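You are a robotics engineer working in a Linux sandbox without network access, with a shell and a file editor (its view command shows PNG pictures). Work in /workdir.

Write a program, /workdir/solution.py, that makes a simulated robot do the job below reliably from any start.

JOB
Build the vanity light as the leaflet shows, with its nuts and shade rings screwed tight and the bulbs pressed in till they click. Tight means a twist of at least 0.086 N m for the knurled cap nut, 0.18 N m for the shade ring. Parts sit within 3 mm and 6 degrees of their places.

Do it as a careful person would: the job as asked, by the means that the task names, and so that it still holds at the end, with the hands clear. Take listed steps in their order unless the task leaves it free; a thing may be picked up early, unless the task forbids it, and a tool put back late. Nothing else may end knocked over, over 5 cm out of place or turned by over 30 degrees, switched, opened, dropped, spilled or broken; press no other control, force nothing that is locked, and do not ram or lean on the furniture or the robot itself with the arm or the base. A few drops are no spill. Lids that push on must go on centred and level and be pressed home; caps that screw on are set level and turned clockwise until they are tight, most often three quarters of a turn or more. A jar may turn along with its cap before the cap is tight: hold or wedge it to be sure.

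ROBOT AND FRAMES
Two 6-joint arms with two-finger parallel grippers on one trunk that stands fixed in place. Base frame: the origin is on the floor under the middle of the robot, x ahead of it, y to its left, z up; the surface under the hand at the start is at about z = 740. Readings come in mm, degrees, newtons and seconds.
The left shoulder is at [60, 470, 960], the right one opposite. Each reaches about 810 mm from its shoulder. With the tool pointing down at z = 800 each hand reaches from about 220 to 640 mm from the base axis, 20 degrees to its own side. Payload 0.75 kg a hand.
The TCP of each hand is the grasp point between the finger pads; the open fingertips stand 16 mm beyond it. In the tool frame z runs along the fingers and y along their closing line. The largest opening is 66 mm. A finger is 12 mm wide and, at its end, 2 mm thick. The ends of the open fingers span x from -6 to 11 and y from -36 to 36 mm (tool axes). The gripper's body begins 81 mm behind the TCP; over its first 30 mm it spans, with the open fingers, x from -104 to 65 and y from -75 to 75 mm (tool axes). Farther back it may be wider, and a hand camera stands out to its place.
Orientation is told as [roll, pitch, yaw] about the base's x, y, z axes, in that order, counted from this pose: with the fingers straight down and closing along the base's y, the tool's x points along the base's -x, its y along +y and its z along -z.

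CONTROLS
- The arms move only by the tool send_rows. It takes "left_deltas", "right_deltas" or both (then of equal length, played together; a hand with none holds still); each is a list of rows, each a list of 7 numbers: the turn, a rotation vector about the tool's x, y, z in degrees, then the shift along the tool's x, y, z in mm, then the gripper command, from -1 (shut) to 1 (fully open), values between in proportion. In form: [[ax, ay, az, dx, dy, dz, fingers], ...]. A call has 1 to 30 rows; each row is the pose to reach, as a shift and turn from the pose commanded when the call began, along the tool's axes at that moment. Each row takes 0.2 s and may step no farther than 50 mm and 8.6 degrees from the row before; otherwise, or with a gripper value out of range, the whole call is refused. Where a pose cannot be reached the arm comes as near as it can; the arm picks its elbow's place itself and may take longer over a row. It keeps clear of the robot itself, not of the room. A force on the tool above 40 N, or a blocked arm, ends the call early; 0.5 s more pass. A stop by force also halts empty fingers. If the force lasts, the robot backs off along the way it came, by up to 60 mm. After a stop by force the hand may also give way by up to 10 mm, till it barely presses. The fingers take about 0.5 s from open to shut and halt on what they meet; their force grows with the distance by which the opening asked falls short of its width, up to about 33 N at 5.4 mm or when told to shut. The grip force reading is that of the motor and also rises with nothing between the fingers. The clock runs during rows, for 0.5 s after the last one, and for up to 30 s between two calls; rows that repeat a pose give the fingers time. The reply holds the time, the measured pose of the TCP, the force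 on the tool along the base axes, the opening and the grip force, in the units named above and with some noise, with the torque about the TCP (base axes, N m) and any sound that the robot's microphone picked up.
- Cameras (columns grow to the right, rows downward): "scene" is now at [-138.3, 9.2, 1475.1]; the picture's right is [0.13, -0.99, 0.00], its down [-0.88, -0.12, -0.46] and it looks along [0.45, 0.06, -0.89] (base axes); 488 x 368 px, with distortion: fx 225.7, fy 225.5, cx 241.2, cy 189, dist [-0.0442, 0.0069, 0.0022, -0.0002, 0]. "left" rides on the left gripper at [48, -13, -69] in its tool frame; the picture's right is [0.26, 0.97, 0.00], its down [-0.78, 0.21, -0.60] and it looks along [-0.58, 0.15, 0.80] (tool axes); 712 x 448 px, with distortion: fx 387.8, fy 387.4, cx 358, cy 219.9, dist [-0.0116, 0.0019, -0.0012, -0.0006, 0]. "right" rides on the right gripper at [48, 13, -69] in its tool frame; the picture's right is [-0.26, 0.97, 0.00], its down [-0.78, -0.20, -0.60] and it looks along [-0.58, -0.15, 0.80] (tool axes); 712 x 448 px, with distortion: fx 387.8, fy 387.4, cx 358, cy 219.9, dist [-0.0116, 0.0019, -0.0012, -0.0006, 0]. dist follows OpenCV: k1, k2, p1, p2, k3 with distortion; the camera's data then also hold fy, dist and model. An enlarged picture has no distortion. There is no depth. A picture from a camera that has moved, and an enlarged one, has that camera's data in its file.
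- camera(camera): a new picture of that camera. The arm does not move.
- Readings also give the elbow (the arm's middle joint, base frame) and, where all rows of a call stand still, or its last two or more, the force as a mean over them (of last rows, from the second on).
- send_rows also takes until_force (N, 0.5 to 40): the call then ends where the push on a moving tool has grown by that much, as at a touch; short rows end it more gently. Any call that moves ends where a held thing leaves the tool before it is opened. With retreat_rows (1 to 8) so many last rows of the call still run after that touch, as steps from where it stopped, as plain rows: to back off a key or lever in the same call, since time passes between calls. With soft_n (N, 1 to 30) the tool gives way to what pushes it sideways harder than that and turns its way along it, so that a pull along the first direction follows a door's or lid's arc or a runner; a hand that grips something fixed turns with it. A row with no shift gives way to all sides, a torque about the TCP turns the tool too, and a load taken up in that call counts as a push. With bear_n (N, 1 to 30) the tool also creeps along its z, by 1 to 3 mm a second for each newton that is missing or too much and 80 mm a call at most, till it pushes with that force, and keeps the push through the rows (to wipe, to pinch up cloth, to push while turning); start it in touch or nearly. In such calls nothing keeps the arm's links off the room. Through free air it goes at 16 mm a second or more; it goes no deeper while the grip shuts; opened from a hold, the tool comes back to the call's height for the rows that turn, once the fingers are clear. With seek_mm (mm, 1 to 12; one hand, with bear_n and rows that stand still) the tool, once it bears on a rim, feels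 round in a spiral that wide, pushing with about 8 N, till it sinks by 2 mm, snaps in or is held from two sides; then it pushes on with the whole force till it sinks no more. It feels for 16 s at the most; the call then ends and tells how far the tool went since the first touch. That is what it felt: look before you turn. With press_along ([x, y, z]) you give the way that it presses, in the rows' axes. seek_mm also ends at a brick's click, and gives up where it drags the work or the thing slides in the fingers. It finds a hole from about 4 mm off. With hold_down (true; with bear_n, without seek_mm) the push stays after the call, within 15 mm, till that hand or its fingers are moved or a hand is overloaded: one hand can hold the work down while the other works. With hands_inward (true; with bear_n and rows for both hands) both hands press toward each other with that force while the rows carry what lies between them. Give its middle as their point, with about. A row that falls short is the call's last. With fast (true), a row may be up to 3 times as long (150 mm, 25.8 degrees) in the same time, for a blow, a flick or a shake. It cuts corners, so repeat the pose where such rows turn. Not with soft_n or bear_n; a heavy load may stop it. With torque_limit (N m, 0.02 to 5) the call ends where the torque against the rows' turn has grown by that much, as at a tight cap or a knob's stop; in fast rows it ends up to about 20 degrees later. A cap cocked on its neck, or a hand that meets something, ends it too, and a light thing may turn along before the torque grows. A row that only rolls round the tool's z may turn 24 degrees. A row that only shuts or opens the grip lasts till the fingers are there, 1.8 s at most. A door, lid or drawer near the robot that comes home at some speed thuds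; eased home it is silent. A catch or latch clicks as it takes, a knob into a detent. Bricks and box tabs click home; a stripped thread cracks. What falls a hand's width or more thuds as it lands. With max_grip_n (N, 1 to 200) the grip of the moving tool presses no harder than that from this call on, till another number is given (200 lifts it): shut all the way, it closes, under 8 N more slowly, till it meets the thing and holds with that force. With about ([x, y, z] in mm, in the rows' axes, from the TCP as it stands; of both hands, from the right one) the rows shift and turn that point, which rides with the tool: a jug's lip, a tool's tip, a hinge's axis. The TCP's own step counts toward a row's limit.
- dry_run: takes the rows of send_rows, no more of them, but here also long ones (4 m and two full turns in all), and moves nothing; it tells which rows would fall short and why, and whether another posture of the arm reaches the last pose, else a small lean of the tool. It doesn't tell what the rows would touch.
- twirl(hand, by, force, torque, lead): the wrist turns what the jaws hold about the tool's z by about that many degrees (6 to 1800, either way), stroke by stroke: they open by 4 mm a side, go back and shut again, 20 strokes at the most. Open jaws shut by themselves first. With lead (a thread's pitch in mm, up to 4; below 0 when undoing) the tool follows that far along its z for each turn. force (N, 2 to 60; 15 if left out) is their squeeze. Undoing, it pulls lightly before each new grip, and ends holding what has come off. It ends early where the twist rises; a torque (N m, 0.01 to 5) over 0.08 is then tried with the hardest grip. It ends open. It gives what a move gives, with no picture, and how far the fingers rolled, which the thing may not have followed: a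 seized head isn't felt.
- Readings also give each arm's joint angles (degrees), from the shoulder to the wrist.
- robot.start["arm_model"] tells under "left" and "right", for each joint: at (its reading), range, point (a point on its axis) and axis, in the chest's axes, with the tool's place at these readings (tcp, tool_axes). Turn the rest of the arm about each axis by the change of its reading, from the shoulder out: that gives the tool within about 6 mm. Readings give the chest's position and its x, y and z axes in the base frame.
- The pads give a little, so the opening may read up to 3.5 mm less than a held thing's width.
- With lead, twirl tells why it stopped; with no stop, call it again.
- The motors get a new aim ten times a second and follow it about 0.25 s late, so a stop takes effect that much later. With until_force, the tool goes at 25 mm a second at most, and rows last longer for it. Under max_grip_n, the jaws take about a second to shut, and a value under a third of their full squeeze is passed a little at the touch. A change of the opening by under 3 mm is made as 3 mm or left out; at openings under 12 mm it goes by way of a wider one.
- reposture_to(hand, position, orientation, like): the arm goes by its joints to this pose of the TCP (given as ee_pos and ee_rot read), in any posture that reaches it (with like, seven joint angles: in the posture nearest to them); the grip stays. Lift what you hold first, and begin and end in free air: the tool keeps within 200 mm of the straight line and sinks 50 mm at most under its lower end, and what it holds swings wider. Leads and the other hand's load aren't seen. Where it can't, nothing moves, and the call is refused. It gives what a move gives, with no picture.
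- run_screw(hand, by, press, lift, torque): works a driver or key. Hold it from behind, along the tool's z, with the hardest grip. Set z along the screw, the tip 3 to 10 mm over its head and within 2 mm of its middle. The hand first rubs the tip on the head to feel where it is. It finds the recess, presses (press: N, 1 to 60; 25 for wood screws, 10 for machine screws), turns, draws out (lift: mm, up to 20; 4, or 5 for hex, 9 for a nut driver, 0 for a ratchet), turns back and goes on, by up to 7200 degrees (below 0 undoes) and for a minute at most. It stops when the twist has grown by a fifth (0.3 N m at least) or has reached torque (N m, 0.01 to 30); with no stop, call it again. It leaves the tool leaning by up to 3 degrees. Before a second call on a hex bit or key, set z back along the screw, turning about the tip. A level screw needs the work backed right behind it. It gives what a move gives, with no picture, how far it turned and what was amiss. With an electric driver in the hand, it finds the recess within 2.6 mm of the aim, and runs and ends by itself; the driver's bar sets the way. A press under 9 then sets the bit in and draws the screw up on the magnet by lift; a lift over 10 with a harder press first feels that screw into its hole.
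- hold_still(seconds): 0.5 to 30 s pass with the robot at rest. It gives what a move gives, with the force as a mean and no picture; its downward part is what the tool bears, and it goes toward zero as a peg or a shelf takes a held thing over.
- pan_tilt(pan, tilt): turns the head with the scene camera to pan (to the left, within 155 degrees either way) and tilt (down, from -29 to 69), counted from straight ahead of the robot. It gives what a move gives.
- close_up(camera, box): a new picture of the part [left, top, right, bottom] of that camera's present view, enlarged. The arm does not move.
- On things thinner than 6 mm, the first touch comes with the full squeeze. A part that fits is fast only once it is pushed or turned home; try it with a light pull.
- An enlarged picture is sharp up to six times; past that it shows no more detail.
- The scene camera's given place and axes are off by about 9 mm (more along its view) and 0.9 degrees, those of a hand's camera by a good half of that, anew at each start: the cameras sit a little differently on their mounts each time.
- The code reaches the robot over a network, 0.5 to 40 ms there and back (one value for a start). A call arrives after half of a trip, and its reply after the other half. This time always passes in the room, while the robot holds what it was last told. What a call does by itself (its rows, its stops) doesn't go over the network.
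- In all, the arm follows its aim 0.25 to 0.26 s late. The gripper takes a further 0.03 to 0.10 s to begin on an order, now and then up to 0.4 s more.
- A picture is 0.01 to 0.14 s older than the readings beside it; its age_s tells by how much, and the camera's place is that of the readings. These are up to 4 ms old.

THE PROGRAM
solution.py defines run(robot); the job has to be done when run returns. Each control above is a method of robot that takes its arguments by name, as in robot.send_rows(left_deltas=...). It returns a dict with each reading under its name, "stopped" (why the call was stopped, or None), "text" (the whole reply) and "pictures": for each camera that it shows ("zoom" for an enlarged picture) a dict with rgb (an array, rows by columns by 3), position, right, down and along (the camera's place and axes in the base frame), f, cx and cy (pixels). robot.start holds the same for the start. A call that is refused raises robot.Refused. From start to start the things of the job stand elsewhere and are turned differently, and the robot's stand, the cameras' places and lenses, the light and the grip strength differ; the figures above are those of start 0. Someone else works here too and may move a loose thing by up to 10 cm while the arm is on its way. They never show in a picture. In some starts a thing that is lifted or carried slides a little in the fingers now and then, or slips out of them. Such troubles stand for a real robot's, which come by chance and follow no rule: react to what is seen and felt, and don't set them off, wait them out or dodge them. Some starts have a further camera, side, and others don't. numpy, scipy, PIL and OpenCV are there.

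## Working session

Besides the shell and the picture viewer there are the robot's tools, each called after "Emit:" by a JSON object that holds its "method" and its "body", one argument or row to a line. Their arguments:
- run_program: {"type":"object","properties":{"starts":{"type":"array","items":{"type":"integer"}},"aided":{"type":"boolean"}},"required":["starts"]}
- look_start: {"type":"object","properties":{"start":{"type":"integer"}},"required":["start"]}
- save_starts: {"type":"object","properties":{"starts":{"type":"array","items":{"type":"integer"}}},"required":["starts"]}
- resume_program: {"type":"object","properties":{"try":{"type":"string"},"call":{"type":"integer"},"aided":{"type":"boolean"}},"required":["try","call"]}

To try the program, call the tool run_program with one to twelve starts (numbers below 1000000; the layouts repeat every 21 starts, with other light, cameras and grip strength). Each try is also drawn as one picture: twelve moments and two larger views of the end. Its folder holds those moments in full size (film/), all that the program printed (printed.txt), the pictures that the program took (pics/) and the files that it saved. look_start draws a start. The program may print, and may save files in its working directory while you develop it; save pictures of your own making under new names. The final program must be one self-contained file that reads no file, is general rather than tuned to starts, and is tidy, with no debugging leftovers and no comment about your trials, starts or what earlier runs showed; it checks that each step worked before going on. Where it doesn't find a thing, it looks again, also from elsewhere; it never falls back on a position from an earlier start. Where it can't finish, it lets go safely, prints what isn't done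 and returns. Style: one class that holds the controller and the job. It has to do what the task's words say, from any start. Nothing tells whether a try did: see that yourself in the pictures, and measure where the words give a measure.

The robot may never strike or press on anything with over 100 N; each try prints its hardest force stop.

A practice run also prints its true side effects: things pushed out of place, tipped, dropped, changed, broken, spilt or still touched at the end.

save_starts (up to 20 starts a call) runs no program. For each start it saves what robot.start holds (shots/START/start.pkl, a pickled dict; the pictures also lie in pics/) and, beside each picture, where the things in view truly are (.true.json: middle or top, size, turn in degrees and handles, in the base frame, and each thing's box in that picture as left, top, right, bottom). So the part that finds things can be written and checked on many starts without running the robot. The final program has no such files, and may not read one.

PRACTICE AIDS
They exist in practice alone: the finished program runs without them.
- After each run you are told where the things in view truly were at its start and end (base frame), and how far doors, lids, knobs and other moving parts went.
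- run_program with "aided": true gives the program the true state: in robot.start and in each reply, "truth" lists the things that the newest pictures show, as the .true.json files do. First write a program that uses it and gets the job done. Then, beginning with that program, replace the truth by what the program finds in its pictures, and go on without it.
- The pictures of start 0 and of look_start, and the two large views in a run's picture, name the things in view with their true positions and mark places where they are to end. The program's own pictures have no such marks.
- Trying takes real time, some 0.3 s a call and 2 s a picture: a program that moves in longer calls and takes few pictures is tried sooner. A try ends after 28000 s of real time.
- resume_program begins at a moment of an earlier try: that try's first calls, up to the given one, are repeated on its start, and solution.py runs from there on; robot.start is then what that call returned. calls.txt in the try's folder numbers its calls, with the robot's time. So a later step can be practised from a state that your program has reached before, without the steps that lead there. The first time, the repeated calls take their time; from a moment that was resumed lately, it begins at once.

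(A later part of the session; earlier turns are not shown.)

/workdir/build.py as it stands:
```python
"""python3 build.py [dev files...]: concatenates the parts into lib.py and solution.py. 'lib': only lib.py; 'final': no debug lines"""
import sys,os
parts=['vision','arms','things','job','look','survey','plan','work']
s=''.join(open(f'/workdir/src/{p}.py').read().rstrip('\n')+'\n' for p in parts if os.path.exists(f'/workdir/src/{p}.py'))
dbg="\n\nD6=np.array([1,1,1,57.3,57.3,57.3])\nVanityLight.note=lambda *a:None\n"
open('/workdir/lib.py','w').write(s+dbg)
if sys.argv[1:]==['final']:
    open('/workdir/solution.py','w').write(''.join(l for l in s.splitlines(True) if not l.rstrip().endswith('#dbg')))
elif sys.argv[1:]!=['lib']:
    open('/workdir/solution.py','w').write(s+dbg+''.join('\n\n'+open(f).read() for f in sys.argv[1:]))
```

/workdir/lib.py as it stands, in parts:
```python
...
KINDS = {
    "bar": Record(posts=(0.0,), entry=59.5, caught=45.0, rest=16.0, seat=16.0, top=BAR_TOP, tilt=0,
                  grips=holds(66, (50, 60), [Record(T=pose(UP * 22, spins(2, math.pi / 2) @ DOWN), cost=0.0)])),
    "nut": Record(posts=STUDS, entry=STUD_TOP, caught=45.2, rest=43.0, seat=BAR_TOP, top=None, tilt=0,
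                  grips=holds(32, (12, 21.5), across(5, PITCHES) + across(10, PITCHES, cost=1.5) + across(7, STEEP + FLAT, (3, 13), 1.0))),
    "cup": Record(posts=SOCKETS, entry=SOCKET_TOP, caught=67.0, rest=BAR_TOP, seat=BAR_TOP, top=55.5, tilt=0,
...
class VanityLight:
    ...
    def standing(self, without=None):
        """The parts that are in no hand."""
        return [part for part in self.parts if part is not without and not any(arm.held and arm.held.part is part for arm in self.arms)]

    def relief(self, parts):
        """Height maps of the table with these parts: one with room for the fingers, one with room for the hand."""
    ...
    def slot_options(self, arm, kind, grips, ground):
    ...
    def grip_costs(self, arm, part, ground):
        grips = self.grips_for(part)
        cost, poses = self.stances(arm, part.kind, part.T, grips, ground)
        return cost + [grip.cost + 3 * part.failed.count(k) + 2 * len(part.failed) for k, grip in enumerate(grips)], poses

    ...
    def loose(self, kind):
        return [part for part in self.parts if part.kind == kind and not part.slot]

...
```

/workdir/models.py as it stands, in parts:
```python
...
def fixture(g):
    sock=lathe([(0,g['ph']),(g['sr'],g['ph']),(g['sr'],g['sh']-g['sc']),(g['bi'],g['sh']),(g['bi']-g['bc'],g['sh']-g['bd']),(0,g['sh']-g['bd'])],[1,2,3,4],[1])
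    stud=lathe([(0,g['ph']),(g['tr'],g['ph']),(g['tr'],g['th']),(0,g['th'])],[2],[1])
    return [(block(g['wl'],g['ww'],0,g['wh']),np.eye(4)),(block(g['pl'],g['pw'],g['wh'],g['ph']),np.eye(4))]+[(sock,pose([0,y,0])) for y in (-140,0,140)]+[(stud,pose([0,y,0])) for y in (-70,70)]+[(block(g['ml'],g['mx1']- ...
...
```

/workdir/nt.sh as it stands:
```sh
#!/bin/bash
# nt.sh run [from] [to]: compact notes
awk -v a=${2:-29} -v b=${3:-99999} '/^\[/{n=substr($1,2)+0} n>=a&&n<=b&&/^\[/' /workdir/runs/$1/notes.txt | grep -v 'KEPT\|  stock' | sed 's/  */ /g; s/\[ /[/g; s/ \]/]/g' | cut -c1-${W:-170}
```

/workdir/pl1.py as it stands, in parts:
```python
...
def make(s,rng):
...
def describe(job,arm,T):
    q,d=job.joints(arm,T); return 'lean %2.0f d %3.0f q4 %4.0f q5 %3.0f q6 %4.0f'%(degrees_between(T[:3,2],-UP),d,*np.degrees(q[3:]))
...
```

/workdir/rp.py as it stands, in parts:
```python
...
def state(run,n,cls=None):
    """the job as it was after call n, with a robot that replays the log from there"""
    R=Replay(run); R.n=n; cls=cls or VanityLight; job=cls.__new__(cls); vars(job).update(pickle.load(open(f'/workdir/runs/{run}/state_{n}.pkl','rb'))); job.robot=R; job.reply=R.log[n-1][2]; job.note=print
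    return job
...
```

```bash
cd /workdir && sed -i 's/def push_home(self,slot): self.robot.width=0; self.doing=(.push.,slot.kind); super().push_home(slot)/def push_home(self,slot,lean): self.robot.width=0; self.doing=("push",slot.kind); super().push_home(slot,lean)/; s/return Record(score=.9\*(slot.kind==.bulb. or .-p. not in sys.argv),worth=.9,height=KINDS\[slot.kind\].seat)/return Record(score=.9*(slot.kind=="bulb" or "-p" not in sys.argv),worth=.9,height=KINDS[slot.kind].seat,T=self.fixture@slot.part.T)/' mock.py && cat pl1.py | head -40 && python3 build.py lib && (timeout 550 python3 mock.py 0 1 2 3 4 5 6 7 8 9 -v > /tmp/mockA.txt 2>&1 & timeout 550 python3 mock.py 10 11 12 13 14 15 16 17 18 19 -v > /tmp/mockB.txt 2>&1; wait) ; grep -h -v 'settle\|lower\|press\|grip [0-9.]* \[\|   gap\|part 0\|load 0\|ease\|POST\|tipped\|drawn\|put down' /tmp/mockA.txt /tmp/mockB.txt | awk '/PICK|DELIVER/{for(i=1;i<=NF;i++) if($i=="cost" && $(i+1)>35) print; next} {print}' | cut -c1-220
```

```text
from lib import *
import pickle,sys,time
np.set_printoptions(precision=2,suppress=True,linewidth=200)
A=pickle.load(open('alltruth.pkl','rb'))
NAMES={'bar':'cover bar','nut':'cap nut','cup':'socket cup','gasket':'gasket','shade':'dish','ring':'shade ring','bulb':'bulb'}
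def make(s,rng):
    job=VanityLight(Record(start=pickle.load(open(f'shots/{s}/start.pkl','rb'))))
    g=np.mean([t['centre'] for t in A[s] if 'gasket' in t['name']],0); job.fixture=job.mat=pose([g[0]-130,g[1]-125,749])
    for k,n in NAMES.items():
        for t in A[s]:
            if n not in t['name']: continue
            c=np.array(t['centre']); S=SHAPES[k]
            if k=='bar': T=pose(c-S.middle,spins(2,math.radians(t['yaw']+90)))
            elif k=='bulb' or t['tilt']>60:
                l=c-job.mat[:3,3]; z=MAT if -160<l[0]<180 and abs(l[1])<475 else TABLE
                T=lying(k,np.r_[c[:2],z],rng.uniform(0,6.28))
            else:
                l=c-job.mat[:3,3]; d=[l[0]+160,180-l[0],475-l[1],l[1]+475]; o=np.array([[-1,0,0],[1,0,0],[0,1,0],[0,-1,0]])[np.argmin(d)]
                R=turn(np.cross(UP,o)*math.radians(t['tilt'])); T=pose(c-R@S.middle,R)
            job.parts.append(Record(kind=k,T=T,slot=None,failed=[]))
    return job
def describe(job,arm,T):
    q,d=job.joints(arm,T); return 'lean %2.0f d %3.0f q4 %4.0f q5 %3.0f q6 %4.0f'%(degrees_between(T[:3,2],-UP),d,*np.degrees(q[3:]))
if __name__=='__main__':
  for s in map(int,sys.argv[2:]):
    job=make(s,np.random.default_rng(s)); out=[]; t0=time.time(); total=0; n=0
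    for k in KINDS:
        while any(p.kind==k and p.slot is None for p in job.parts):
            t=time.time(); b=job.plan_pick(job.shut_in(),True) if k=="shade" and len(job.loose(k))==3 and job.shut_in() else job.plan_pick(job.loose(k),False); n+=1
            if not np.isfinite(b.cost): print(s,k,'NO PLAN'); break
            w=b.way
            line='%d %-6s %-5s cost %5.1f at %s pick %s | %s %s  %.1fs'%(s,b.part.kind,b.arm.name,b.cost,b.part.T[:2,3].round(),describe(job,b.arm,b.P@KINDS[b.part.kind].grips[b.grip].T),'slot %4d'%w.slot.y if w.slot else 'RELAY %s'%w.goal[:2,3].round(),describe(job,b.arm,w.goal@KINDS[b.part.kind].grips[b.grip].T),time.time()-t)
            if b.cost>float(sys.argv[1]): print(line)
            if w.slot: w.slot.part=b.part; w.slot.done=True; b.part.slot=w.slot; b.part.T=pose([0,w.slot.y,KINDS[k].seat])
            else: b.part.T=pose([*w.goal[:2,3],MAT]) if w.goal[2,2]>.8 else w.goal
            if n>40: break
    print(s,'picks',n,'parts',len(job.parts),'time %.1f'%(time.time()-t0))
   81     UNSURE [ 0.17 -0.02 -0.    0.2   0.   -0.25]
   84     UNSURE [-0.  -0.   0.   0.2 -0.  -0. ]
   97     UNSURE [ 0.  0. -0. -0.  0.  0.]
   158     UNSURE [-0.17 -0.02  0.   -0.2  -0.   -0.25]
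   160     UNSURE [-0.  -0.   0.  -0.2 -0.   0. ]
   173     UNSURE [ 0.  0. -0.  0.  0. -0.]
   466     UNSURE [-0.17 -0.01 -0.    0.2  -0.   -0.25]
   468     UNSURE [ 0.   0.  -0.   0.2 -0.   0. ]
   524     UNSURE [-0.17 -0.01 -0.   -0.2  -0.   -0.25]
   527     UNSURE [ 0.   0.  -0.  -0.2 -0.   0. ]
   584     UNSURE [-0.17  0.01 -0.    0.2  -0.   -0.25]
   586     UNSURE [-0.  -0.  -0.   0.2 -0.   0. ]
The vanity light is built.
0 robot s 665 calls 421 pics 76 real 20 {}
   80     UNSURE [ 0.17 -0.02 -0.   -0.2   0.   -0.25]
   83     UNSURE [ 0.  -0.  -0.  -0.2  0.   0. ]
   96     UNSURE [ 0.  -0.   0.   0.2 -0.  -0. ]
   157     UNSURE [-0.17 -0.02 -0.    0.2  -0.   -0.25]
   159     UNSURE [ 0.  -0.  -0.   0.2  0.   0. ]
   173     UNSURE [ 0. -0. -0.  0. -0.  0.]
   462     UNSURE [-0.17 -0.   -0.    0.2  -0.   -0.25]
   465     UNSURE [-0.   0.  -0.   0.2 -0.  -0. ]
   521     UNSURE [-0.17 -0.   -0.   -0.2  -0.   -0.25]
   523     UNSURE [-0.   0.  -0.  -0.2 -0.  -0. ]
   579     UNSURE [-0.17  0.02 -0.    0.2  -0.   -0.25]
   582     UNSURE [-0. -0. -0.  0. -0. -0.]
The vanity light is built.
1 robot s 661 calls 421 pics 76 real 21 {}
   92     UNSURE [-0.17 -0.02 -0.    0.2  -0.   -0.25]
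   94     UNSURE [ 0.  -0.   0.   0.2  0.  -0. ]
   108     UNSURE [ 0.  -0.  -0.   0.2  0.   0. ]
   168     UNSURE [-0.17 -0.02 -0.   -0.2  -0.   -0.25]
   170     UNSURE [ 0.  -0.   0.  -0.2 -0.  -0. ]
   198     UNSURE [ 0. -0. -0. -0. -0.  0.]
   450     UNSURE [-0.17 -0.01 -0.    0.2  -0.   -0.25]
   453     UNSURE [-0.   0.  -0.   0.2  0.  -0. ]
   510     UNSURE [-0.17 -0.   -0.   -0.2  -0.   -0.25]
   513     UNSURE [-0.   0.  -0.  -0.2 -0.  -0. ]
   569     UNSURE [ 0.17 -0.   -0.   -0.2  -0.   -0.25]
   571     UNSURE [-0.  -0.  -0.  -0.2 -0.   0. ]
The vanity light is built.
2 robot s 651 calls 411 pics 74 real 19 {}
   97     UNSURE [ 0.17 -0.   -0.   -0.2   0.   -0.25]
   99     UNSURE [-0.   0.  -0.  -0.2  0.  -0. ]
   113     UNSURE [ 0. -0. -0.  0.  0.  0.]
   174     UNSURE [-0.17 -0.02 -0.    0.2   0.   -0.25]
   176     UNSURE [-0.  -0.  -0.   0.2  0.  -0. ]
   189     UNSURE [ 0. -0. -0.  0.  0. -0.]
   466     UNSURE [-0.17 -0.01 -0.    0.2  -0.   -0.25]
   468     UNSURE [-0.   0.  -0.   0.2 -0.  -0. ]
   481     UNSURE [ 0. -0. -0. -0.  0.  0.]
   528     UNSURE [ 0.17 -0.   -0.   -0.2  -0.   -0.25]
   530     UNSURE [ 0.   0.  -0.  -0.2  0.   0. ]
   559     UNSURE [-0.  -0.  -0.  -0.2 -0.  -0. ]
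   592     UNSURE [ 0.17 -0.01 -0.    0.2  -0.   -0.25]
   594     UNSURE [-0.  -0.  -0.   0.2 -0.  -0. ]
   670     UNSURE [-0.    0.   -0.   -0.2   0.    0.25]
The vanity light is built.
3 robot s 679 calls 425 pics 74 real 19 {('pick', 'ring'): (-1, 362), ('fly', 'deliver', 'shade'): (3, 408)}
   81     UNSURE [ 0.17 -0.02  0.    0.2  -0.   -0.25]
   83     UNSURE [ 0.  -0.   0.   0.2 -0.  -0. ]
   97     UNSURE [-0. -0. -0. -0.  0. -0.]
   160     UNSURE [ 0.17 -0.03 -0.   -0.2   0.   -0.25]
   163     UNSURE [-0.  -0.   0.  -0.2  0.  -0. ]
   176     UNSURE [-0. -0.  0.  0. -0. -0.]
   459     UNSURE [-0.17 -0.01 -0.    0.2  -0.   -0.25]
   461     UNSURE [ 0.   0.  -0.   0.2 -0.   0. ]
   517     UNSURE [-0.17 -0.01 -0.   -0.2  -0.   -0.25]
   520     UNSURE [ 0.   0.  -0.  -0.2 -0.   0. ]
   576     UNSURE [-0.17  0.01  0.    0.2  -0.   -0.25]
   578     UNSURE [ 0. -0. -0.  0. -0.  0.]
The vanity light is built.
4 robot s 659 calls 413 pics 74 real 23 {}
   80     UNSURE [-0.17 -0.01 -0.    0.2   0.   -0.25]
   82     UNSURE [-0.  -0.  -0.   0.2  0.   0. ]
   108     UNSURE [-0.  -0.   0.  -0.2 -0.  -0. ]
   154     UNSURE [-0.17 -0.02  0.    0.2  -0.   -0.25]
   157     UNSURE [-0.  -0.   0.   0.2 -0.  -0. ]
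   170     UNSURE [ 0. -0.  0.  0. -0.  0.]
   434     UNSURE [ 0.17 -0.01 -0.   -0.2  -0.   -0.25]
   436     UNSURE [-0.   0.  -0.  -0.2  0.  -0. ]
   463     UNSURE [-0.  -0.   0.  -0.2 -0.   0. ]
   497     UNSURE [ 0.17 -0.01  0.   -0.2  -0.   -0.25]
   499     UNSURE [ 0.   0.   0.  -0.2 -0.   0. ]
   513     UNSURE [-0. -0. -0.  0.  0.  0.]
   575     UNSURE [-0.17 -0.01  0.    0.2  -0.   -0.25]
   577     UNSURE [ 0.   0.   0.   0.2 -0.   0. ]
   650     UNSURE [-0.    0.   -0.   -0.2  -0.    0.25]
The vanity light is built.
5 robot s 660 calls 414 pics 72 real 20 {}
   106     UNSURE [ 0.17 -0.02  0.   -0.2  -0.   -0.25]
   109     UNSURE [-0.  -0.  -0.  -0.2 -0.  -0. ]
   122     UNSURE [-0. -0.  0.  0.  0. -0.]
   183     UNSURE [-0.17 -0.02  0.    0.2  -0.   -0.25]
   185     UNSURE [-0.  -0.   0.   0.2 -0.   0. ]
   213     UNSURE [-0. -0. -0.  0.  0. -0.]
   495     UNSURE [ 0.17 -0.01 -0.    0.2  -0.   -0.25]
   498     UNSURE [ 0.   0.  -0.   0.2 -0.   0. ]
   554     UNSURE [-0.17 -0.01 -0.   -0.2  -0.   -0.25]
   556     UNSURE [ 0.   0.  -0.  -0.2 -0.   0. ]
   612     UNSURE [-0.17  0.01 -0.    0.2  -0.   -0.25]
   614     UNSURE [ 0.  -0.  -0.   0.2  0.   0. ]
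The vanity light is built.
6 robot s 690 calls 437 pics 80 real 25 {}
   78     UNSURE [-0.17 -0.01  0.    0.2  -0.   -0.25]
   80     UNSURE [-0.  -0.  -0.   0.2 -0.  -0. ]
   106     UNSURE [-0.  -0.   0.   0.2 -0.  -0. ]
   152     UNSURE [-0.17 -0.02  0.   -0.2  -0.   -0.25]
   155     UNSURE [ 0.  -0.   0.  -0.2 -0.   0. ]
   168     UNSURE [ 0. -0.  0.  0.  0.  0.]
   418     UNSURE [ 0.17 -0.01 -0.   -0.2  -0.   -0.25]
   421     UNSURE [-0.   0.  -0.  -0.2 -0.  -0. ]
   448     UNSURE [ 0.  -0.  -0.  -0.2 -0.   0. ]
   481     UNSURE [ 0.17 -0.01 -0.   -0.2  -0.   -0.25]
   484     UNSURE [ 0.   0.  -0.  -0.2 -0.   0. ]
   498     UNSURE [-0. -0.  0.  0. -0. -0.]
   560     UNSURE [-0.17 -0.01  0.    0.2  -0.   -0.25]
   562     UNSURE [ 0.   0.   0.   0.2 -0.   0. ]
   646     UNSURE [ 0.    0.    0.   -0.2  -0.    0.25]
The vanity light is built.
7 robot s 655 calls 414 pics 72 real 19 {}
   81     UNSURE [ 0.17 -0.02  0.    0.2  -0.   -0.25]
   83     UNSURE [-0.  -0.   0.   0.2 -0.  -0. ]
   97     UNSURE [ 0.  -0.  -0.   0.2  0.  -0. ]
   157     UNSURE [-0.17 -0.02  0.    0.2  -0.   -0.25]
   159     UNSURE [-0.  -0.   0.   0.2 -0.  -0. ]
   172     UNSURE [-0. -0.  0.  0.  0. -0.]
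   439     UNSURE [-0.17 -0.01  0.    0.2  -0.   -0.25]
   442     UNSURE [-0.   0.   0.   0.2 -0.  -0. ]
   498     UNSURE [ 0.17 -0.01  0.   -0.2  -0.   -0.25]
   500     UNSURE [-0.   0.  -0.  -0.2 -0.  -0. ]
   514     UNSURE [-0. -0.  0. -0. -0. -0.]
   564     UNSURE [ 0.17  0.01  0.    0.2  -0.   -0.25]
   566     UNSURE [-0.  -0.   0.   0.2 -0.  -0. ]
The vanity light is built.
8 robot s 654 calls 417 pics 74 real 20 {('pick', 'ring'): (1, 453)}
   90     UNSURE [ 0.17 -0.02  0.   -0.2  -0.   -0.25]
   92     UNSURE [-0.  -0.   0.  -0.2 -0.  -0. ]
   105     UNSURE [ 0. -0.  0.  0.  0.  0.]
   166     UNSURE [-0.17 -0.02 -0.    0.2  -0.   -0.25]
   168     UNSURE [ 0.  -0.   0.   0.2  0.   0. ]
   211     UNSURE [ 0. -0.  0.  0.  0.  0.]
   450     UNSURE [-0.17 -0.   -0.   -0.2  -0.   -0.25]
   453     UNSURE [-0.   0.  -0.  -0.2  0.  -0. ]
   508     UNSURE [-0.17 -0.   -0.    0.2  -0.   -0.25]
   510     UNSURE [-0.   0.  -0.   0.2  0.  -0. ]
   523     UNSURE [-0. -0. -0. -0.  0.  0.]
   573     UNSURE [ 0.17  0.01 -0.    0.2  -0.   -0.25]
   575     UNSURE [-0.  -0.  -0.   0.2  0.  -0. ]
The vanity light is built.
9 robot s 654 calls 413 pics 74 real 20 {}
   78     UNSURE [ 0.17 -0.02 -0.   -0.2   0.   -0.25]
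   80     UNSURE [ 0.   0.  -0.  -0.2  0.   0. ]
   93     UNSURE [-0.   -0.01  0.    0.2   0.    0.  ]
   153     UNSURE [-0.17 -0.02  0.   -0.2  -0.   -0.25]
   156     UNSURE [ 0.  -0.   0.  -0.2 -0.   0. ]
   200     UNSURE [-0. -0.  0.  0.  0. -0.]
   427     UNSURE [ 0.17 -0.01 -0.   -0.2   0.   -0.25]
   429     UNSURE [-0.   0.  -0.  -0.2  0.   0. ]
   487     UNSURE [ 0.17 -0.01 -0.   -0.2   0.   -0.25]
   489     UNSURE [-0.   0.  -0.  -0.2  0.   0. ]
   546     UNSURE [ 0.17 -0.   -0.   -0.2   0.   -0.25]
   548     UNSURE [-0.   0.  -0.  -0.2  0.   0. ]
The vanity light is built.
10 robot s 626 calls 393 pics 70 real 17 {}
   93     UNSURE [-0.17 -0.02 -0.    0.2   0.   -0.25]
   95     UNSURE [0.  0.  0.  0.2 0.  0. ]
   151     UNSURE [ 0.17 -0.02  0.   -0.2  -0.   -0.25]
   153     UNSURE [-0.  -0.   0.  -0.2  0.   0. ]
   195     UNSURE [-0.   -0.01  0.   -0.2  -0.    0.  ]
   408     UNSURE [-0.17 -0.   -0.    0.2  -0.   -0.25]
   410     UNSURE [ 0.   0.  -0.   0.2 -0.   0. ]
   465     UNSURE [-0.17 -0.   -0.    0.2  -0.   -0.25]
   467     UNSURE [ 0.   0.  -0.   0.2 -0.   0. ]
   525     UNSURE [ 0.17 -0.   -0.   -0.2  -0.   -0.25]
   527     UNSURE [ 0.   0.  -0.  -0.2 -0.   0. ]
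The vanity light is built.
11 robot s 606 calls 379 pics 68 real 17 {}
   81     UNSURE [ 0.17 -0.02 -0.    0.2   0.   -0.25]
   83     UNSURE [-0.  -0.   0.   0.2 -0.  -0. ]
   97     UNSURE [ 0.  -0.   0.   0.2  0.  -0. ]
   157     UNSURE [-0.17 -0.02 -0.    0.2  -0.   -0.25]
   160     UNSURE [-0.  -0.   0.   0.2 -0.  -0. ]
   173     UNSURE [ 0.  0. -0. -0. -0. -0.]
   456     UNSURE [ 0.17 -0.   -0.    0.2  -0.   -0.25]
   458     UNSURE [-0.   0.  -0.   0.2 -0.   0. ]
   514     UNSURE [-0.17 -0.   -0.   -0.2  -0.   -0.25]
   516     UNSURE [-0.   0.  -0.  -0.2 -0.  -0. ]
   529     UNSURE [ 0. -0.  0.  0. -0. -0.]
   579     UNSURE [ 0.17  0.01 -0.    0.2  -0.   -0.25]
   581     UNSURE [-0.  -0.  -0.   0.2  0.  -0. ]
The vanity light is built.
12 robot s 670 calls 425 pics 76 real 20 {}
   108     UNSURE [-0.17 -0.02  0.    0.2  -0.   -0.25]
   110     UNSURE [-0.   0.   0.   0.2 -0.  -0. ]
   123     UNSURE [ 0. -0. -0.  0.  0. -0.]
   183     UNSURE [-0.17 -0.02  0.   -0.2  -0.   -0.25]
   186     UNSURE [-0.  -0.   0.  -0.2 -0.  -0. ]
   228     UNSURE [ 0.  -0.  -0.  -0.2  0.   0. ]
   456     UNSURE [ 0.17 -0.01 -0.    0.2  -0.   -0.25]
   458     UNSURE [ 0.   0.  -0.   0.2  0.   0. ]
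   516     UNSURE [-0.17 -0.01 -0.    0.2  -0.   -0.25]
   518     UNSURE [ 0.   0.  -0.   0.2  0.   0. ]
   574     UNSURE [-0.17 -0.   -0.    0.2  -0.   -0.25]
   576     UNSURE [ 0.   0.  -0.   0.2 -0.   0. ]
The vanity light is built.
13 robot s 654 calls 411 pics 74 real 19 {}
   93     UNSURE [-0.17 -0.02  0.    0.2  -0.   -0.25]
   95     UNSURE [ 0.   0.   0.   0.2 -0.   0. ]
   108     UNSURE [ 0. -0.  0.  0. -0.  0.]
   168     UNSURE [-0.17 -0.02  0.    0.2  -0.   -0.25]
   171     UNSURE [ 0.  -0.   0.   0.2 -0.  -0. ]
   212     UNSURE [ 0.  -0.  -0.  -0.2  0.  -0. ]
   438     UNSURE [-0.17 -0.01  0.    0.2  -0.   -0.25]
   441     UNSURE [ 0.   0.   0.   0.2 -0.   0. ]
   498     UNSURE [ 0.17 -0.01 -0.   -0.2  -0.   -0.25]
   500     UNSURE [ 0.   0.  -0.  -0.2 -0.   0. ]
   558     UNSURE [ 0.17 -0.01  0.   -0.2  -0.   -0.25]
   560     UNSURE [ 0.   0.   0.  -0.2 -0.   0. ]
The vanity light is built.
14 robot s 638 calls 403 pics 72 real 19 {}
   93     UNSURE [-0.17 -0.02 -0.    0.2   0.   -0.25]
   95     UNSURE [-0.   0.  -0.   0.2  0.  -0. ]
   108     UNSURE [-0. -0.  0.  0.  0. -0.]
   168     UNSURE [-0.17 -0.02 -0.   -0.2   0.   -0.25]
   171     UNSURE [-0.  -0.  -0.  -0.2  0.  -0. ]
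   212     UNSURE [-0.  -0.   0.  -0.2  0.   0. ]
   440     UNSURE [ 0.17 -0.01 -0.   -0.2  -0.   -0.25]
   443     UNSURE [ 0.   0.  -0.  -0.2 -0.   0. ]
   500     UNSURE [-0.17 -0.01 -0.    0.2  -0.   -0.25]
   503     UNSURE [ 0.   0.  -0.   0.2 -0.  -0. ]
   562     UNSURE [-0.17 -0.   -0.    0.2  -0.   -0.25]
   564     UNSURE [-0.   0.  -0.   0.2  0.   0. ]
The vanity light is built.
15 robot s 642 calls 403 pics 72 real 18 {('fly', 'deliver', 'bulb'): (1, 603)}
   79     UNSURE [-0.17 -0.01 -0.    0.2   0.   -0.25]
   81     UNSURE [-0.   0.   0.   0.2 -0.  -0. ]
   107     UNSURE [-0.  -0.   0.   0.2 -0.   0. ]
   153     UNSURE [-0.17 -0.02  0.   -0.2  -0.   -0.25]
   155     UNSURE [ 0.  -0.   0.  -0.2 -0.   0. ]
   168     UNSURE [-0. -0. -0.  0.  0. -0.]
   446     UNSURE [-0.17 -0.01 -0.   -0.2  -0.   -0.25]
   448     UNSURE [ 0.   0.  -0.  -0.2 -0.   0. ]
   462     UNSURE [-0. -0.  0.  0. -0. -0.]
   509     UNSURE [ 0.17 -0.01  0.   -0.2   0.   -0.25]
   511     UNSURE [-0.   0.   0.  -0.2 -0.  -0. ]
   525     UNSURE [ 0. -0. -0. -0. -0.  0.]
   572     UNSURE [ 0.17 -0.01 -0.   -0.2  -0.   -0.25]
   575     UNSURE [ 0.  -0.  -0.  -0.2 -0.   0. ]
   651     UNSURE [-0.    0.    0.   -0.2  -0.   -0.25]
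The vanity light is built.
16 robot s 660 calls 414 pics 72 real 22 {}
   107     UNSURE [-0.17 -0.02  0.   -0.2  -0.   -0.25]
   109     UNSURE [-0.  -0.   0.  -0.2 -0.  -0. ]
   123     UNSURE [ 0. -0.  0. -0. -0. -0.]
   184     UNSURE [-0.17 -0.02 -0.   -0.2  -0.   -0.25]
   187     UNSURE [-0.  -0.   0.  -0.2  0.   0. ]
   230     UNSURE [ 0.   0.   0.   0.2 -0.  -0. ]
   456     UNSURE [-0.17 -0.01 -0.    0.2  -0.   -0.25]
   459     UNSURE [-0.   0.  -0.   0.2 -0.  -0. ]
   472     UNSURE [ 0. -0. -0.  0.  0. -0.]
   521     UNSURE [ 0.17 -0.   -0.   -0.2  -0.   -0.25]
   524     UNSURE [ 0.   0.  -0.  -0.2 -0.  -0. ]
   583     UNSURE [-0.17 -0.01 -0.    0.2  -0.   -0.25]
   585     UNSURE [ 0.   0.  -0.   0.2 -0.   0. ]
The vanity light is built.
17 robot s 665 calls 415 pics 74 real 20 {('pick', 'ring'): (1, 536)}
   80     UNSURE [ 0.17 -0.02 -0.    0.2   0.   -0.25]
   82     UNSURE [-0.  -0.   0.   0.2 -0.  -0. ]
   96     UNSURE [ 0.  -0.  -0.   0.2  0.   0. ]
   156     UNSURE [-0.17 -0.02  0.    0.2  -0.   -0.25]
   159     UNSURE [-0.  -0.   0.   0.2 -0.   0. ]
   172     UNSURE [-0. -0.  0.  0.  0. -0.]
   449     UNSURE [-0.17 -0.01 -0.    0.2   0.   -0.25]
   452     UNSURE [ 0.   0.  -0.   0.2  0.   0. ]
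   508     UNSURE [-0.17 -0.01 -0.   -0.2   0.   -0.25]
   510     UNSURE [-0.   0.  -0.  -0.2  0.   0. ]
   566     UNSURE [-0.17  0.01  0.    0.2  -0.   -0.25]
   568     UNSURE [ 0.  -0.  -0.   0.2  0.   0. ]
The vanity light is built.
18 robot s 646 calls 413 pics 74 real 22 {}
   92     UNSURE [-0.17 -0.02  0.   -0.2  -0.   -0.25]
   94     UNSURE [-0.  -0.   0.  -0.2 -0.  -0. ]
   108     UNSURE [ 0. -0.  0. -0. -0.  0.]
   170     UNSURE [-0.17 -0.02 -0.    0.2   0.   -0.25]
   172     UNSURE [ 0.  -0.   0.   0.2 -0.   0. ]
   216     UNSURE [0. 0. 0. 0. 0. 0.]
   452     UNSURE [-0.17 -0.01 -0.    0.2   0.   -0.25]
   454     UNSURE [ 0.   0.  -0.   0.2  0.   0. ]
   512     UNSURE [-0.17 -0.01 -0.   -0.2   0.   -0.25]
   514     UNSURE [ 0.   0.  -0.  -0.2  0.   0. ]
   528     UNSURE [ 0. -0.  0.  0. -0.  0.]
   590     UNSURE [ 0.17 -0.   -0.   -0.2   0.   -0.25]
   592     UNSURE [ 0.   0.  -0.  -0.2  0.   0. ]
The vanity light is built.
19 robot s 670 calls 423 pics 76 real 20 {}
```

```bash
cd /workdir && cat /tmp/mockA.txt /tmp/mockB.txt | awk '/robot s/{for(k in L) print $1, L[k]; delete L; n=0} /PICK/{for(i=1;i<=NF;i++) if($i=="cost" && $(i+1)>30) L[n++]=$0}' | sed 's/  */ /g' | cut -c1-150
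```

```text
0 10 PICK bar left cost 113.5 grip 0 [327. 470. 749.] to 0.0
1 10 PICK bar left cost 114.3 grip 0 [278. 448.61 749. ] to 0.0
2 10 PICK bar left cost 113.4 grip 0 [327. 520. 749.] to 0.0
4 92 PICK nut right cost 42.7 grip 44 [627.64 -53.47 748.85] to [318.17 -14.38]
6 25 PICK bar left cost 58.4 grip 0 [377. 520. 749.] to 0.0
6 26 PICK bar left cost 63.9 grip 0 [377. 680. 749.] to 0.0
18 10 PICK bar left cost 113.8 grip 0 [304.11 428.78 749. ] to 0.0
19 10 PICK bar left cost 113.9 grip 0 [286.25 554.56 749. ] to 0.0
```

```bash
cd /workdir && grep -h "PICK bar" runs/02[4]_*/notes.txt runs/019_*/notes.txt | sed 's/  */ /g' | cut -c1-150; grep -m3 "bar" /tmp/mockA.txt | cut -c1-150; cat > t9.py <<'E'
from pl1 import *
for s in (0,1,6,3):
    job=make(s,np.random.default_rng(s))
    bar=job.loose('bar')[0]; ground=job.relief(job.standing(bar))
    for arm in job.arms:
        c,P=job.grip_costs(arm,bar,ground)
        o=job.slot_options(arm,'bar',KINDS['bar'].grips,ground)
        print(s,arm.name,c,[x.cost for x in o], describe(job,arm,P[0]@KINDS['bar'].grips[0].T), job.fixture[:3,3])
E
python3 t9.py
```

```text
[30 10.2] PICK bar left cost 0.6 grip 0 [331.9 153.77 748.77] lean 0 d 417 q456 [-5. 44. 41.] to 0.0
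[41 54.2] PICK bar left cost 7.0 grip 0 [356.47 101.94 747.29] lean 1 d 471 q456 [ 1. 50. 43.] to 0.0
[41 51.2] PICK bar left cost 0.5 grip 0 [330.46 146.66 748.64] lean 0 d 422 q456 [-2. 47. 42.] to 0.0
[43 55.5] PICK bar left cost 0.6 grip 0 [377.02 202.41 748.71] lean 0 d 414 q456 [-3. 43. 46.] to 0.0
[30 10.1] PICK bar left cost 0.6 grip 0 [327.85 154.95 748.96] lean 0 d 415 q456 [-5. 44. 39.] to 0.0
[42 53.7] PICK bar left cost 0.6 grip 0 [382.17 201.4 749.18] lean 0 d 419 q456 [ 2. 45. 47.] to 0.0
[33 16.3] PICK bar left cost 2.4 grip 0 [318.24 350.64 749.41] lean 1 d 280 q456 [ 0. 25. 66.] to 0.0
[30 10.3] PICK bar left cost 1.0 grip 0 [301.05 237.51 748.39] lean 1 d 333 q456 [-1. 32. 43.] to 0.0
[30 10.4] PICK bar left cost 0.6 grip 0 [329.32 152.54 751.99] lean 1 d 413 q456 [-3. 43. 39.] to 0.0
[30 10.4] PICK bar left cost 0.6 grip 0 [329.32 152.54 751.99] lean 1 d 413 q456 [-3. 43. 39.] to 0.0
[30 10.4] PICK bar left cost 0.6 grip 0 [329.32 152.54 751.99] lean 1 d 413 q456 [-3. 43. 39.] to 0.0
[30 10.4] PICK bar left cost 0.6 grip 0 [329.32 152.54 751.99] lean 1 d 413 q456 [-3. 43. 39.] to 0.0
[30 10.4] PICK bar left cost 0.6 grip 0 [329.32 152.54 751.99] lean 1 d 413 q456 [-3. 43. 39.] to 0.0
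[30 10.4] PICK bar left cost 0.6 grip 0 [329.32 152.54 751.99] lean 1 d 413 q456 [-3. 43. 39.] to 0.0
[30 10.4] PICK bar left cost 0.6 grip 0 [329.32 152.54 751.99] lean 1 d 413 q456 [-3. 43. 39.] to 0.0
[30 10.4] PICK bar left cost 0.6 grip 0 [329.32 152.54 751.99] lean 1 d 413 q456 [-3. 43. 39.] to 0.0
[30 10.4] PICK bar left cost 0.6 grip 0 [329.32 152.54 751.99] lean 1 d 413 q456 [-3. 43. 39.] to 0.0
[30 10.4] PICK bar left cost 0.6 grip 0 [329.32 152.54 751.99] lean 1 d 413 q456 [-3. 43. 39.] to 0.0
[30 10.4] PICK bar left cost 0.6 grip 0 [329.32 152.54 751.99] lean 1 d 413 q456 [-3. 43. 39.] to 0.0
[30 10.4] PICK bar left cost 0.6 grip 0 [329.32 152.54 751.99] lean 1 d 413 q456 [-3. 43. 39.] to 0.0
[30 10.4] PICK bar left cost 0.6 grip 0 [329.32 152.54 751.99] lean 1 d 413 q456 [-3. 43. 39.] to 0.0
[30 10.4] PICK bar left cost 0.6 grip 0 [329.32 152.54 751.99] lean 1 d 413 q456 [-3. 43. 39.] to 0.0
[30 10.4] PICK bar left cost 0.6 grip 0 [329.32 152.54 751.99] lean 1 d 413 q456 [-3. 43. 39.] to 0.0
[30 10.2] PICK bar left cost 0.5 grip 0 [325.31 125.68 751.72] lean 1 d 430 q456 [ 1. 48. 32.] to 0.0
[30 10.4] PICK bar left cost 0.5 grip 0 [328.17 200.14 748.66] lean 0 d 379 q456 [-0. 39. 41.] to 0.0
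[30 9.1] PICK bar left cost 5.0 grip 0 [352.5 105.25 747.89] lean 1 d 466 q456 [ 1. 49. 44.] to 0.0
[30 10.2] PICK bar left cost 5.6 grip 0 [328.9 53.12 748.66] lean 1 d 496 q456 [-3. 56. 33.] to 0.0
[30 10.2] PICK bar left cost 5.6 grip 0 [328.9 53.12 748.66] lean 1 d 496 q456 [-3. 56. 33.] to 0.0
[30 10.2] PICK bar left cost 5.6 grip 0 [328.9 53.12 748.66] lean 1 d 496 q456 [-3. 56. 33.] to 0.0
[30 10.2] PICK bar left cost 5.6 grip 0 [328.9 53.12 748.66] lean 1 d 496 q456 [-3. 56. 33.] to 0.0
[30 10.2] PICK bar left cost 5.6 grip 0 [328.9 53.12 748.66] lean 1 d 496 q456 [-3. 56. 33.] to 0.0
[30 10.2] PICK bar left cost 5.6 grip 0 [328.9 53.12 748.66] lean 1 d 496 q456 [-3. 56. 33.] to 0.0
[30 10.2] PICK bar left cost 5.6 grip 0 [328.9 53.12 748.66] lean 1 d 496 q456 [-3. 56. 33.] to 0.0
[30 10.2] PICK bar left cost 5.6 grip 0 [328.9 53.12 748.66] lean 1 d 496 q456 [-3. 56. 33.] to 0.0
[30 10.2] PICK bar left cost 5.6 grip 0 [328.9 53.12 748.66] lean 1 d 496 q456 [-3. 56. 33.] to 0.0
[30 10.2] PICK bar left cost 5.6 grip 0 [328.9 53.12 748.66] lean 1 d 496 q456 [-3. 56. 33.] to 0.0
[30 10.2] PICK bar left cost 5.6 grip 0 [328.9 53.12 748.66] lean 1 d 496 q456 [-3. 56. 33.] to 0.0
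[30 10.2] PICK bar left cost 5.6 grip 0 [328.9 53.12 748.66] lean 1 d 496 q456 [-3. 56. 33.] to 0.0
[30 10.2] PICK bar left cost 5.6 grip 0 [328.9 53.12 748.66] lean 1 d 496 q456 [-3. 56. 33.] to 0.0
[30 10.2] PICK bar left cost 5.6 grip 0 [328.9 53.12 748.66] lean 1 d 496 q456 [-3. 56. 33.] to 0.0
[30 10.2] PICK bar left cost 5.6 grip 0 [328.9 53.12 748.66] lean 1 d 496 q456 [-3. 56. 33.] to 0.0
[30 10.1] PICK bar left cost 0.6 grip 0 [327.13 154.4 749.87] lean 1 d 414 q456 [-5. 43. 39.] to 0.0
[41 50.1] PICK bar left cost 0.6 grip 0 [383.15 200.67 748.84] lean 1 d 419 q456 [ 2. 45. 46.] to 0.0
[33 17.1] PICK bar left cost 0.6 grip 0 [333.6 249.35 749.15] lean 0 d 351 q456 [-1. 38. 49.] to 0.0
[33 16.7] PICK bar left cost 2.3 grip 0 [319.19 351.21 748.17] lean 0 d 282 q456 [ 1. 25. 64.] to 0.0
   5 PICK bar left cost 0.5 grip 0 [327. 150. 749.]  to 0.0
   9 PICK bar left cost 1.0 grip 0 [327. 310. 749.]  to 0.0
   10 PICK bar left cost 113.5 grip 0 [327. 470. 749.]  to 0.0
0 left [0.17] [array([0.28])] lean  0 d 417 q4    0 q5  44 q6   40 [443. 150. 749.]
0 right [inf] [array([inf])] lean  0 d 675 q4    0 q5  88 q6  -23 [443. 150. 749.]
1 left [0.13] [array([0.28])] lean  0 d 426 q4    0 q5  45 q6   30 [443. 150. 749.]
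1 right [inf] [array([inf])] lean  0 d 654 q4    0 q5  88 q6  150 [443. 150. 749.]
6 left [0.22] [array([0.33])] lean  0 d 417 q4    0 q5  44 q6   50 [493. 200. 749.]
6 right [inf] [array([inf])] lean  0 d 741 q4    0 q5  88 q6  -25 [493. 200. 749.]
3 left [0.18] [array([6.06])] lean  0 d 471 q4    0 q5  52 q6   42 [493. 100. 749.]
3 right [inf] [array([inf])] lean  0 d 645 q4    0 q5  88 q6  -24 [493. 100. 749.]
```

```bash
cd /workdir && cat /tmp/mockA.txt /tmp/mockB.txt | awk '/robot s/{for(k in L) print $1, L[k]; delete L; n=0} /PICK/&&!/bar/{for(i=1;i<=NF;i++) if($i=="cost" && $(i+1)>22) L[n++]=$0}' | sed 's/  */ /g' | cut -c1-110; grep -h "PICK" runs/024_*/notes.txt | awk '{for(i=1;i<=NF;i++) if($i=="cost" && $(i+1)>25) print}' | sed 's/  */ /g' | cut -c1-150
```

```text
3 322 PICK gasket left cost 22.9 grip 10 [623. 145. 757.] to [379.9 5. ]
4 92 PICK nut right cost 42.7 grip 44 [627.64 -53.47 748.85] to [318.17 -14.38]
9 342 PICK ring left cost 25.8 grip 30 [675.17 69. 748.98] to [379.9 235.62]
9 630 PICK bulb left cost 23.0 grip 9 [626.63 731.69 750.83] to 140.0
19 104 PICK nut right cost 22.7 grip 8 [657. -99. 740.] to [318.17 93.12]
19 524 PICK ring right cost 24.4 grip 28 [629.81 -16. 747.73] to [329.9 -1.88]
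[148 207.9] PICK nut right cost 34.5 grip 44 [629.6 -58.93 749.97] lean 37 d 579 q456 [ -10. 32. -128.] to [331.67 -14.27]
[402 541.0] PICK ring left cost 28.7 grip 22 [679.31 67.1 742.15] lean 54 d 576 q456 [ 46. 16. -60.] to [377.38 105.32]
[548 740.5] PICK ring left cost 124.5 grip 30 [678.33 70.78 750.41] lean 50 d 580 q456 [-16. 19. 4.] to [428.95 555.74]
[125 192.2] PICK nut right cost 62.4 grip 22 [663.59 -90.87 739.97] lean 42 d 573 q456 [ -24. 25. -148.] to [316.83 62.07]
[524 714.0] PICK ring right cost 28.6 grip 27 [630.9 -9.73 747.41] lean 46 d 582 q456 [ -3. 21. -161.] to [327.45 1.25]
```

```bash
cd /workdir && ls runs/024_start82/state_* | sed 's/.*state_//; s/.pkl//' | sort -n | head -12 | tr '\n' ' '; cat > t9.py <<'E'
from rp import *
from pl1 import describe
job=state('024_start82',125)
for p in job.loose('nut'):
    ground=job.relief(job.standing(p))
    for arm in job.arms:
        c,P=job.grip_costs(arm,p,ground); k=c.argmin()
        if np.isfinite(c[k]): print(p.T[:3,3],arm.name,np.sort(c)[:5],k,describe(job,arm,P[k]@KINDS['nut'].grips[k].T))
    for o in job.standing(p):
        if np.linalg.norm(o.T[:3,3]-p.T[:3,3])<200 and not o.slot:
            g=job.relief([x for x in job.standing(p) if x is not o])
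            print('   without',o.kind,o.T[:3,3],min(job.grip_costs(a,p,g)[0].min() for a in job.arms))
E
python3 t9.py
```

```text
30 36 45 51 56 62 71 103 112 125 136 138 [663.59 -90.87 739.97] right [17.75 51.86 56.55 70.4  71.98] 20 lean 35 d 591 q4  -14 q5  39 q6 -159
   without shade [ 541.29 -130.42  755.19] 9.098231430459316
   without ring [632.68  -7.43 747.41] 17.748014076263363
```

```bash
cd /workdir && for f in runs/01[5-9]_*/notes.txt runs/024_*/notes.txt; do grep -H -B3 -A0 "HITCH the [a-z]* sl" $f | grep "HITCH\|FORGET\|heard" | sed 's/  */ /g; s/runs\///; s/\/notes.txt//' | cut -c1-130; done | head -60
```

```text
015_start9:[236 354.7] HITCH the gasket slipped out of the fingers
015_start9:[243 361.6] HITCH the gasket slipped out of the fingers
015_start9:[251 369.0] HITCH the gasket slipped out of the fingers
016_start9:[284 393.8] HITCH the gasket slipped out of the fingers
018_start10:[168 156.5] HITCH the gasket slipped out of the fingers
018_start10:[394 336.6] HITCH the shade slipped out of the fingers
018_start10:[428 365.5] HITCH the shade slipped out of the fingers
018_start4:[164 181.9] HITCH the gasket slipped out of the fingers
018_start7:[100 104.3] HITCH the cup slipped out of the fingers
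018_start7:[128 135.0] HITCH the cup slipped out of the fingers
018_start7:[165 171.8] HITCH the gasket slipped out of the fingers
018_start7:[173 179.7] HITCH the gasket slipped out of the fingers
018_start7:[183 188.4] HITCH the gasket slipped out of the fingers
019_start22-[269 395.9] FORGET gasket [581.36 268.25 769.21]
019_start22:[269 395.9] HITCH the gasket slipped out of the fingers
019_start22-[282 411.0] FORGET gasket [582.87 348.29 770.35]
019_start22:[282 411.0] HITCH the gasket slipped out of the fingers
019_start22-[307 440.2] FORGET gasket [583.49 348.14 773.62]
019_start22:[307 440.2] HITCH the gasket slipped out of the fingers
019_start22-[317 452.3] FORGET gasket [582.27 347.01 777.29]
019_start22:[317 452.3] HITCH the gasket slipped out of the fingers
019_start24-[280 424.4] FORGET gasket [617.89 309.69 770.52]
019_start24:[280 424.4] HITCH the gasket slipped out of the fingers
019_start24-[317 471.6] FORGET gasket [618.67 227.33 775.87]
019_start24:[317 471.6] HITCH the gasket slipped out of the fingers
019_start24-[401 583.2] FORGET gasket [622.51 225.49 775.84]
019_start24:[401 583.2] HITCH the gasket slipped out of the fingers
019_start31-[308 450.2] FORGET gasket [578.06 374.37 771.94]
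019_start31:[308 450.2] HITCH the gasket slipped out of the fingers
019_start31-[376 532.9] FORGET gasket [578.32 290.4 778.75]
019_start31:[376 532.9] HITCH the gasket slipped out of the fingers
024_start63-[241 364.9] FORGET cup [ 422.59 -137.79 775.95]
024_start63:[241 364.9] HITCH the cup slipped out of the fingers
024_start69-[458 606.4] FORGET shade [512.93 21.27 865.21]
024_start69:[458 606.4] HITCH the shade slipped out of the fingers
024_start72-[338 463.4] FORGET gasket [626.57 242.99 787.59]
024_start72:[338 463.4] HITCH the gasket slipped out of the fingers
024_start72-[418 553.7] FORGET shade [483.05 328.37 894.66]
024_start72:[418 553.7] HITCH the shade slipped out of the fingers
024_start74-[348 481.3] FORGET gasket [573.63 552.15 813.85]
024_start74:[348 481.3] HITCH the gasket slipped out of the fingers
```

```bash
cd /workdir && W=130 ./nt.sh 024_start69 452 470 | grep -v "calib\|settle" | head -24; echo; W=130 ./nt.sh 024_start72 412 432 | grep -v "calib\|settle" | head -24; grep -h "slid in" runs/0*/notes.txt | wc -l; cat runs/024_start69/printed.txt | tail -5
```

```text
[452 598.3] fixture hidden
[452 598.3] part 0.71 0.88 n83 [0.39 0.55 -2.22] axis [-0.01 -0.01 1.] z 751.5
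[455 601.2] gap 2.7 high 0.0
[456 602.5] DELIVER shade cost 3.8 -140.0 lean 19 d 559 q456 [3. 54. 91.]
[457 604.9] STOPPED send_rows stopped in row 5 (right hand): the held thing left the tool; the commanded pose is now the measured 
[458 606.4] FORGET shade [512.93 21.27 865.21]
[458 606.4] TRUE [490.0, 201.0, 826.0] tilt 0 est-true [23.2 -179.2 56.1]
[458 606.4] HITCH the shade slipped out of the fingers
[458 606.4] SEARCH shade [512.93 21.27 865.21] 0
[459 608.7] UNSURE [0.36 0.86 0.41 -1.33 -0.08 0.9]
[462 612.4] UNSURE [0.29 -0.59 2.06 -0.4 -0.93 0.81]
[465 614.1] PICK shade right cost 4.9 grip 0 [545.68 -157.46 750.09] lean 17 d 522 q456 [21. 54. 12.] to -140.0
[468 618.8] fixture hidden
[468 618.8] part 0.79 0.90 n96 [-3.85 -4.5 1.61] axis [-0.01 -0.01 1.] z 751.7

[412 545.4] fixture hidden
[412 545.4] part 0.88 0.93 n105 [2.49 -1.24 -2.28] axis [0.01 0. 1.] z 749.2
[415 548.4] gap 3.0 high -0.1
[416 549.7] DELIVER shade cost 0.9 140.0 lean 19 d 421 q456 [-22. 53. 0.]
[417 552.2] STOPPED send_rows stopped in row 5 (left hand): the held thing left the tool; the commanded pose is now the measured o
[418 553.7] FORGET shade [483.05 328.37 894.66]
[418 553.7] TRUE [493.0, 199.0, 826.0] tilt 0 est-true [-10.3 128.5 85.5]
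[418 553.7] HITCH the shade slipped out of the fingers
[418 553.7] SEARCH shade [483.05 328.37 894.66] 0
[419 554.8] UNSURE [-0.17 0.82 0.43 -0.02 0.13 -0.07]
[422 556.6] PICK shade left cost 1.6 grip 1 [494.68 483.12 751.19] lean 17 d 526 q456 [-9. 77. 53.] to 140.0
[424 558.7] fixture hidden
[424 558.7] part 0.89 0.95 n104 [1.15 0.94 -1.76] axis [0. 0.01 1.] z 749.4
[426 560.9] gap 3.3 high -0.0
[427 562.2] DELIVER shade cost 0.9 140.0 lean 18 d 422 q456 [-21. 53. -1.]
[429 564.7] load 0.61 n119 [2.31 3.18 -0.3 -1.16 -1.03 0.72] at [8.54 -43.79 56.22] gap 3.0
1
The vanity light is built.
```

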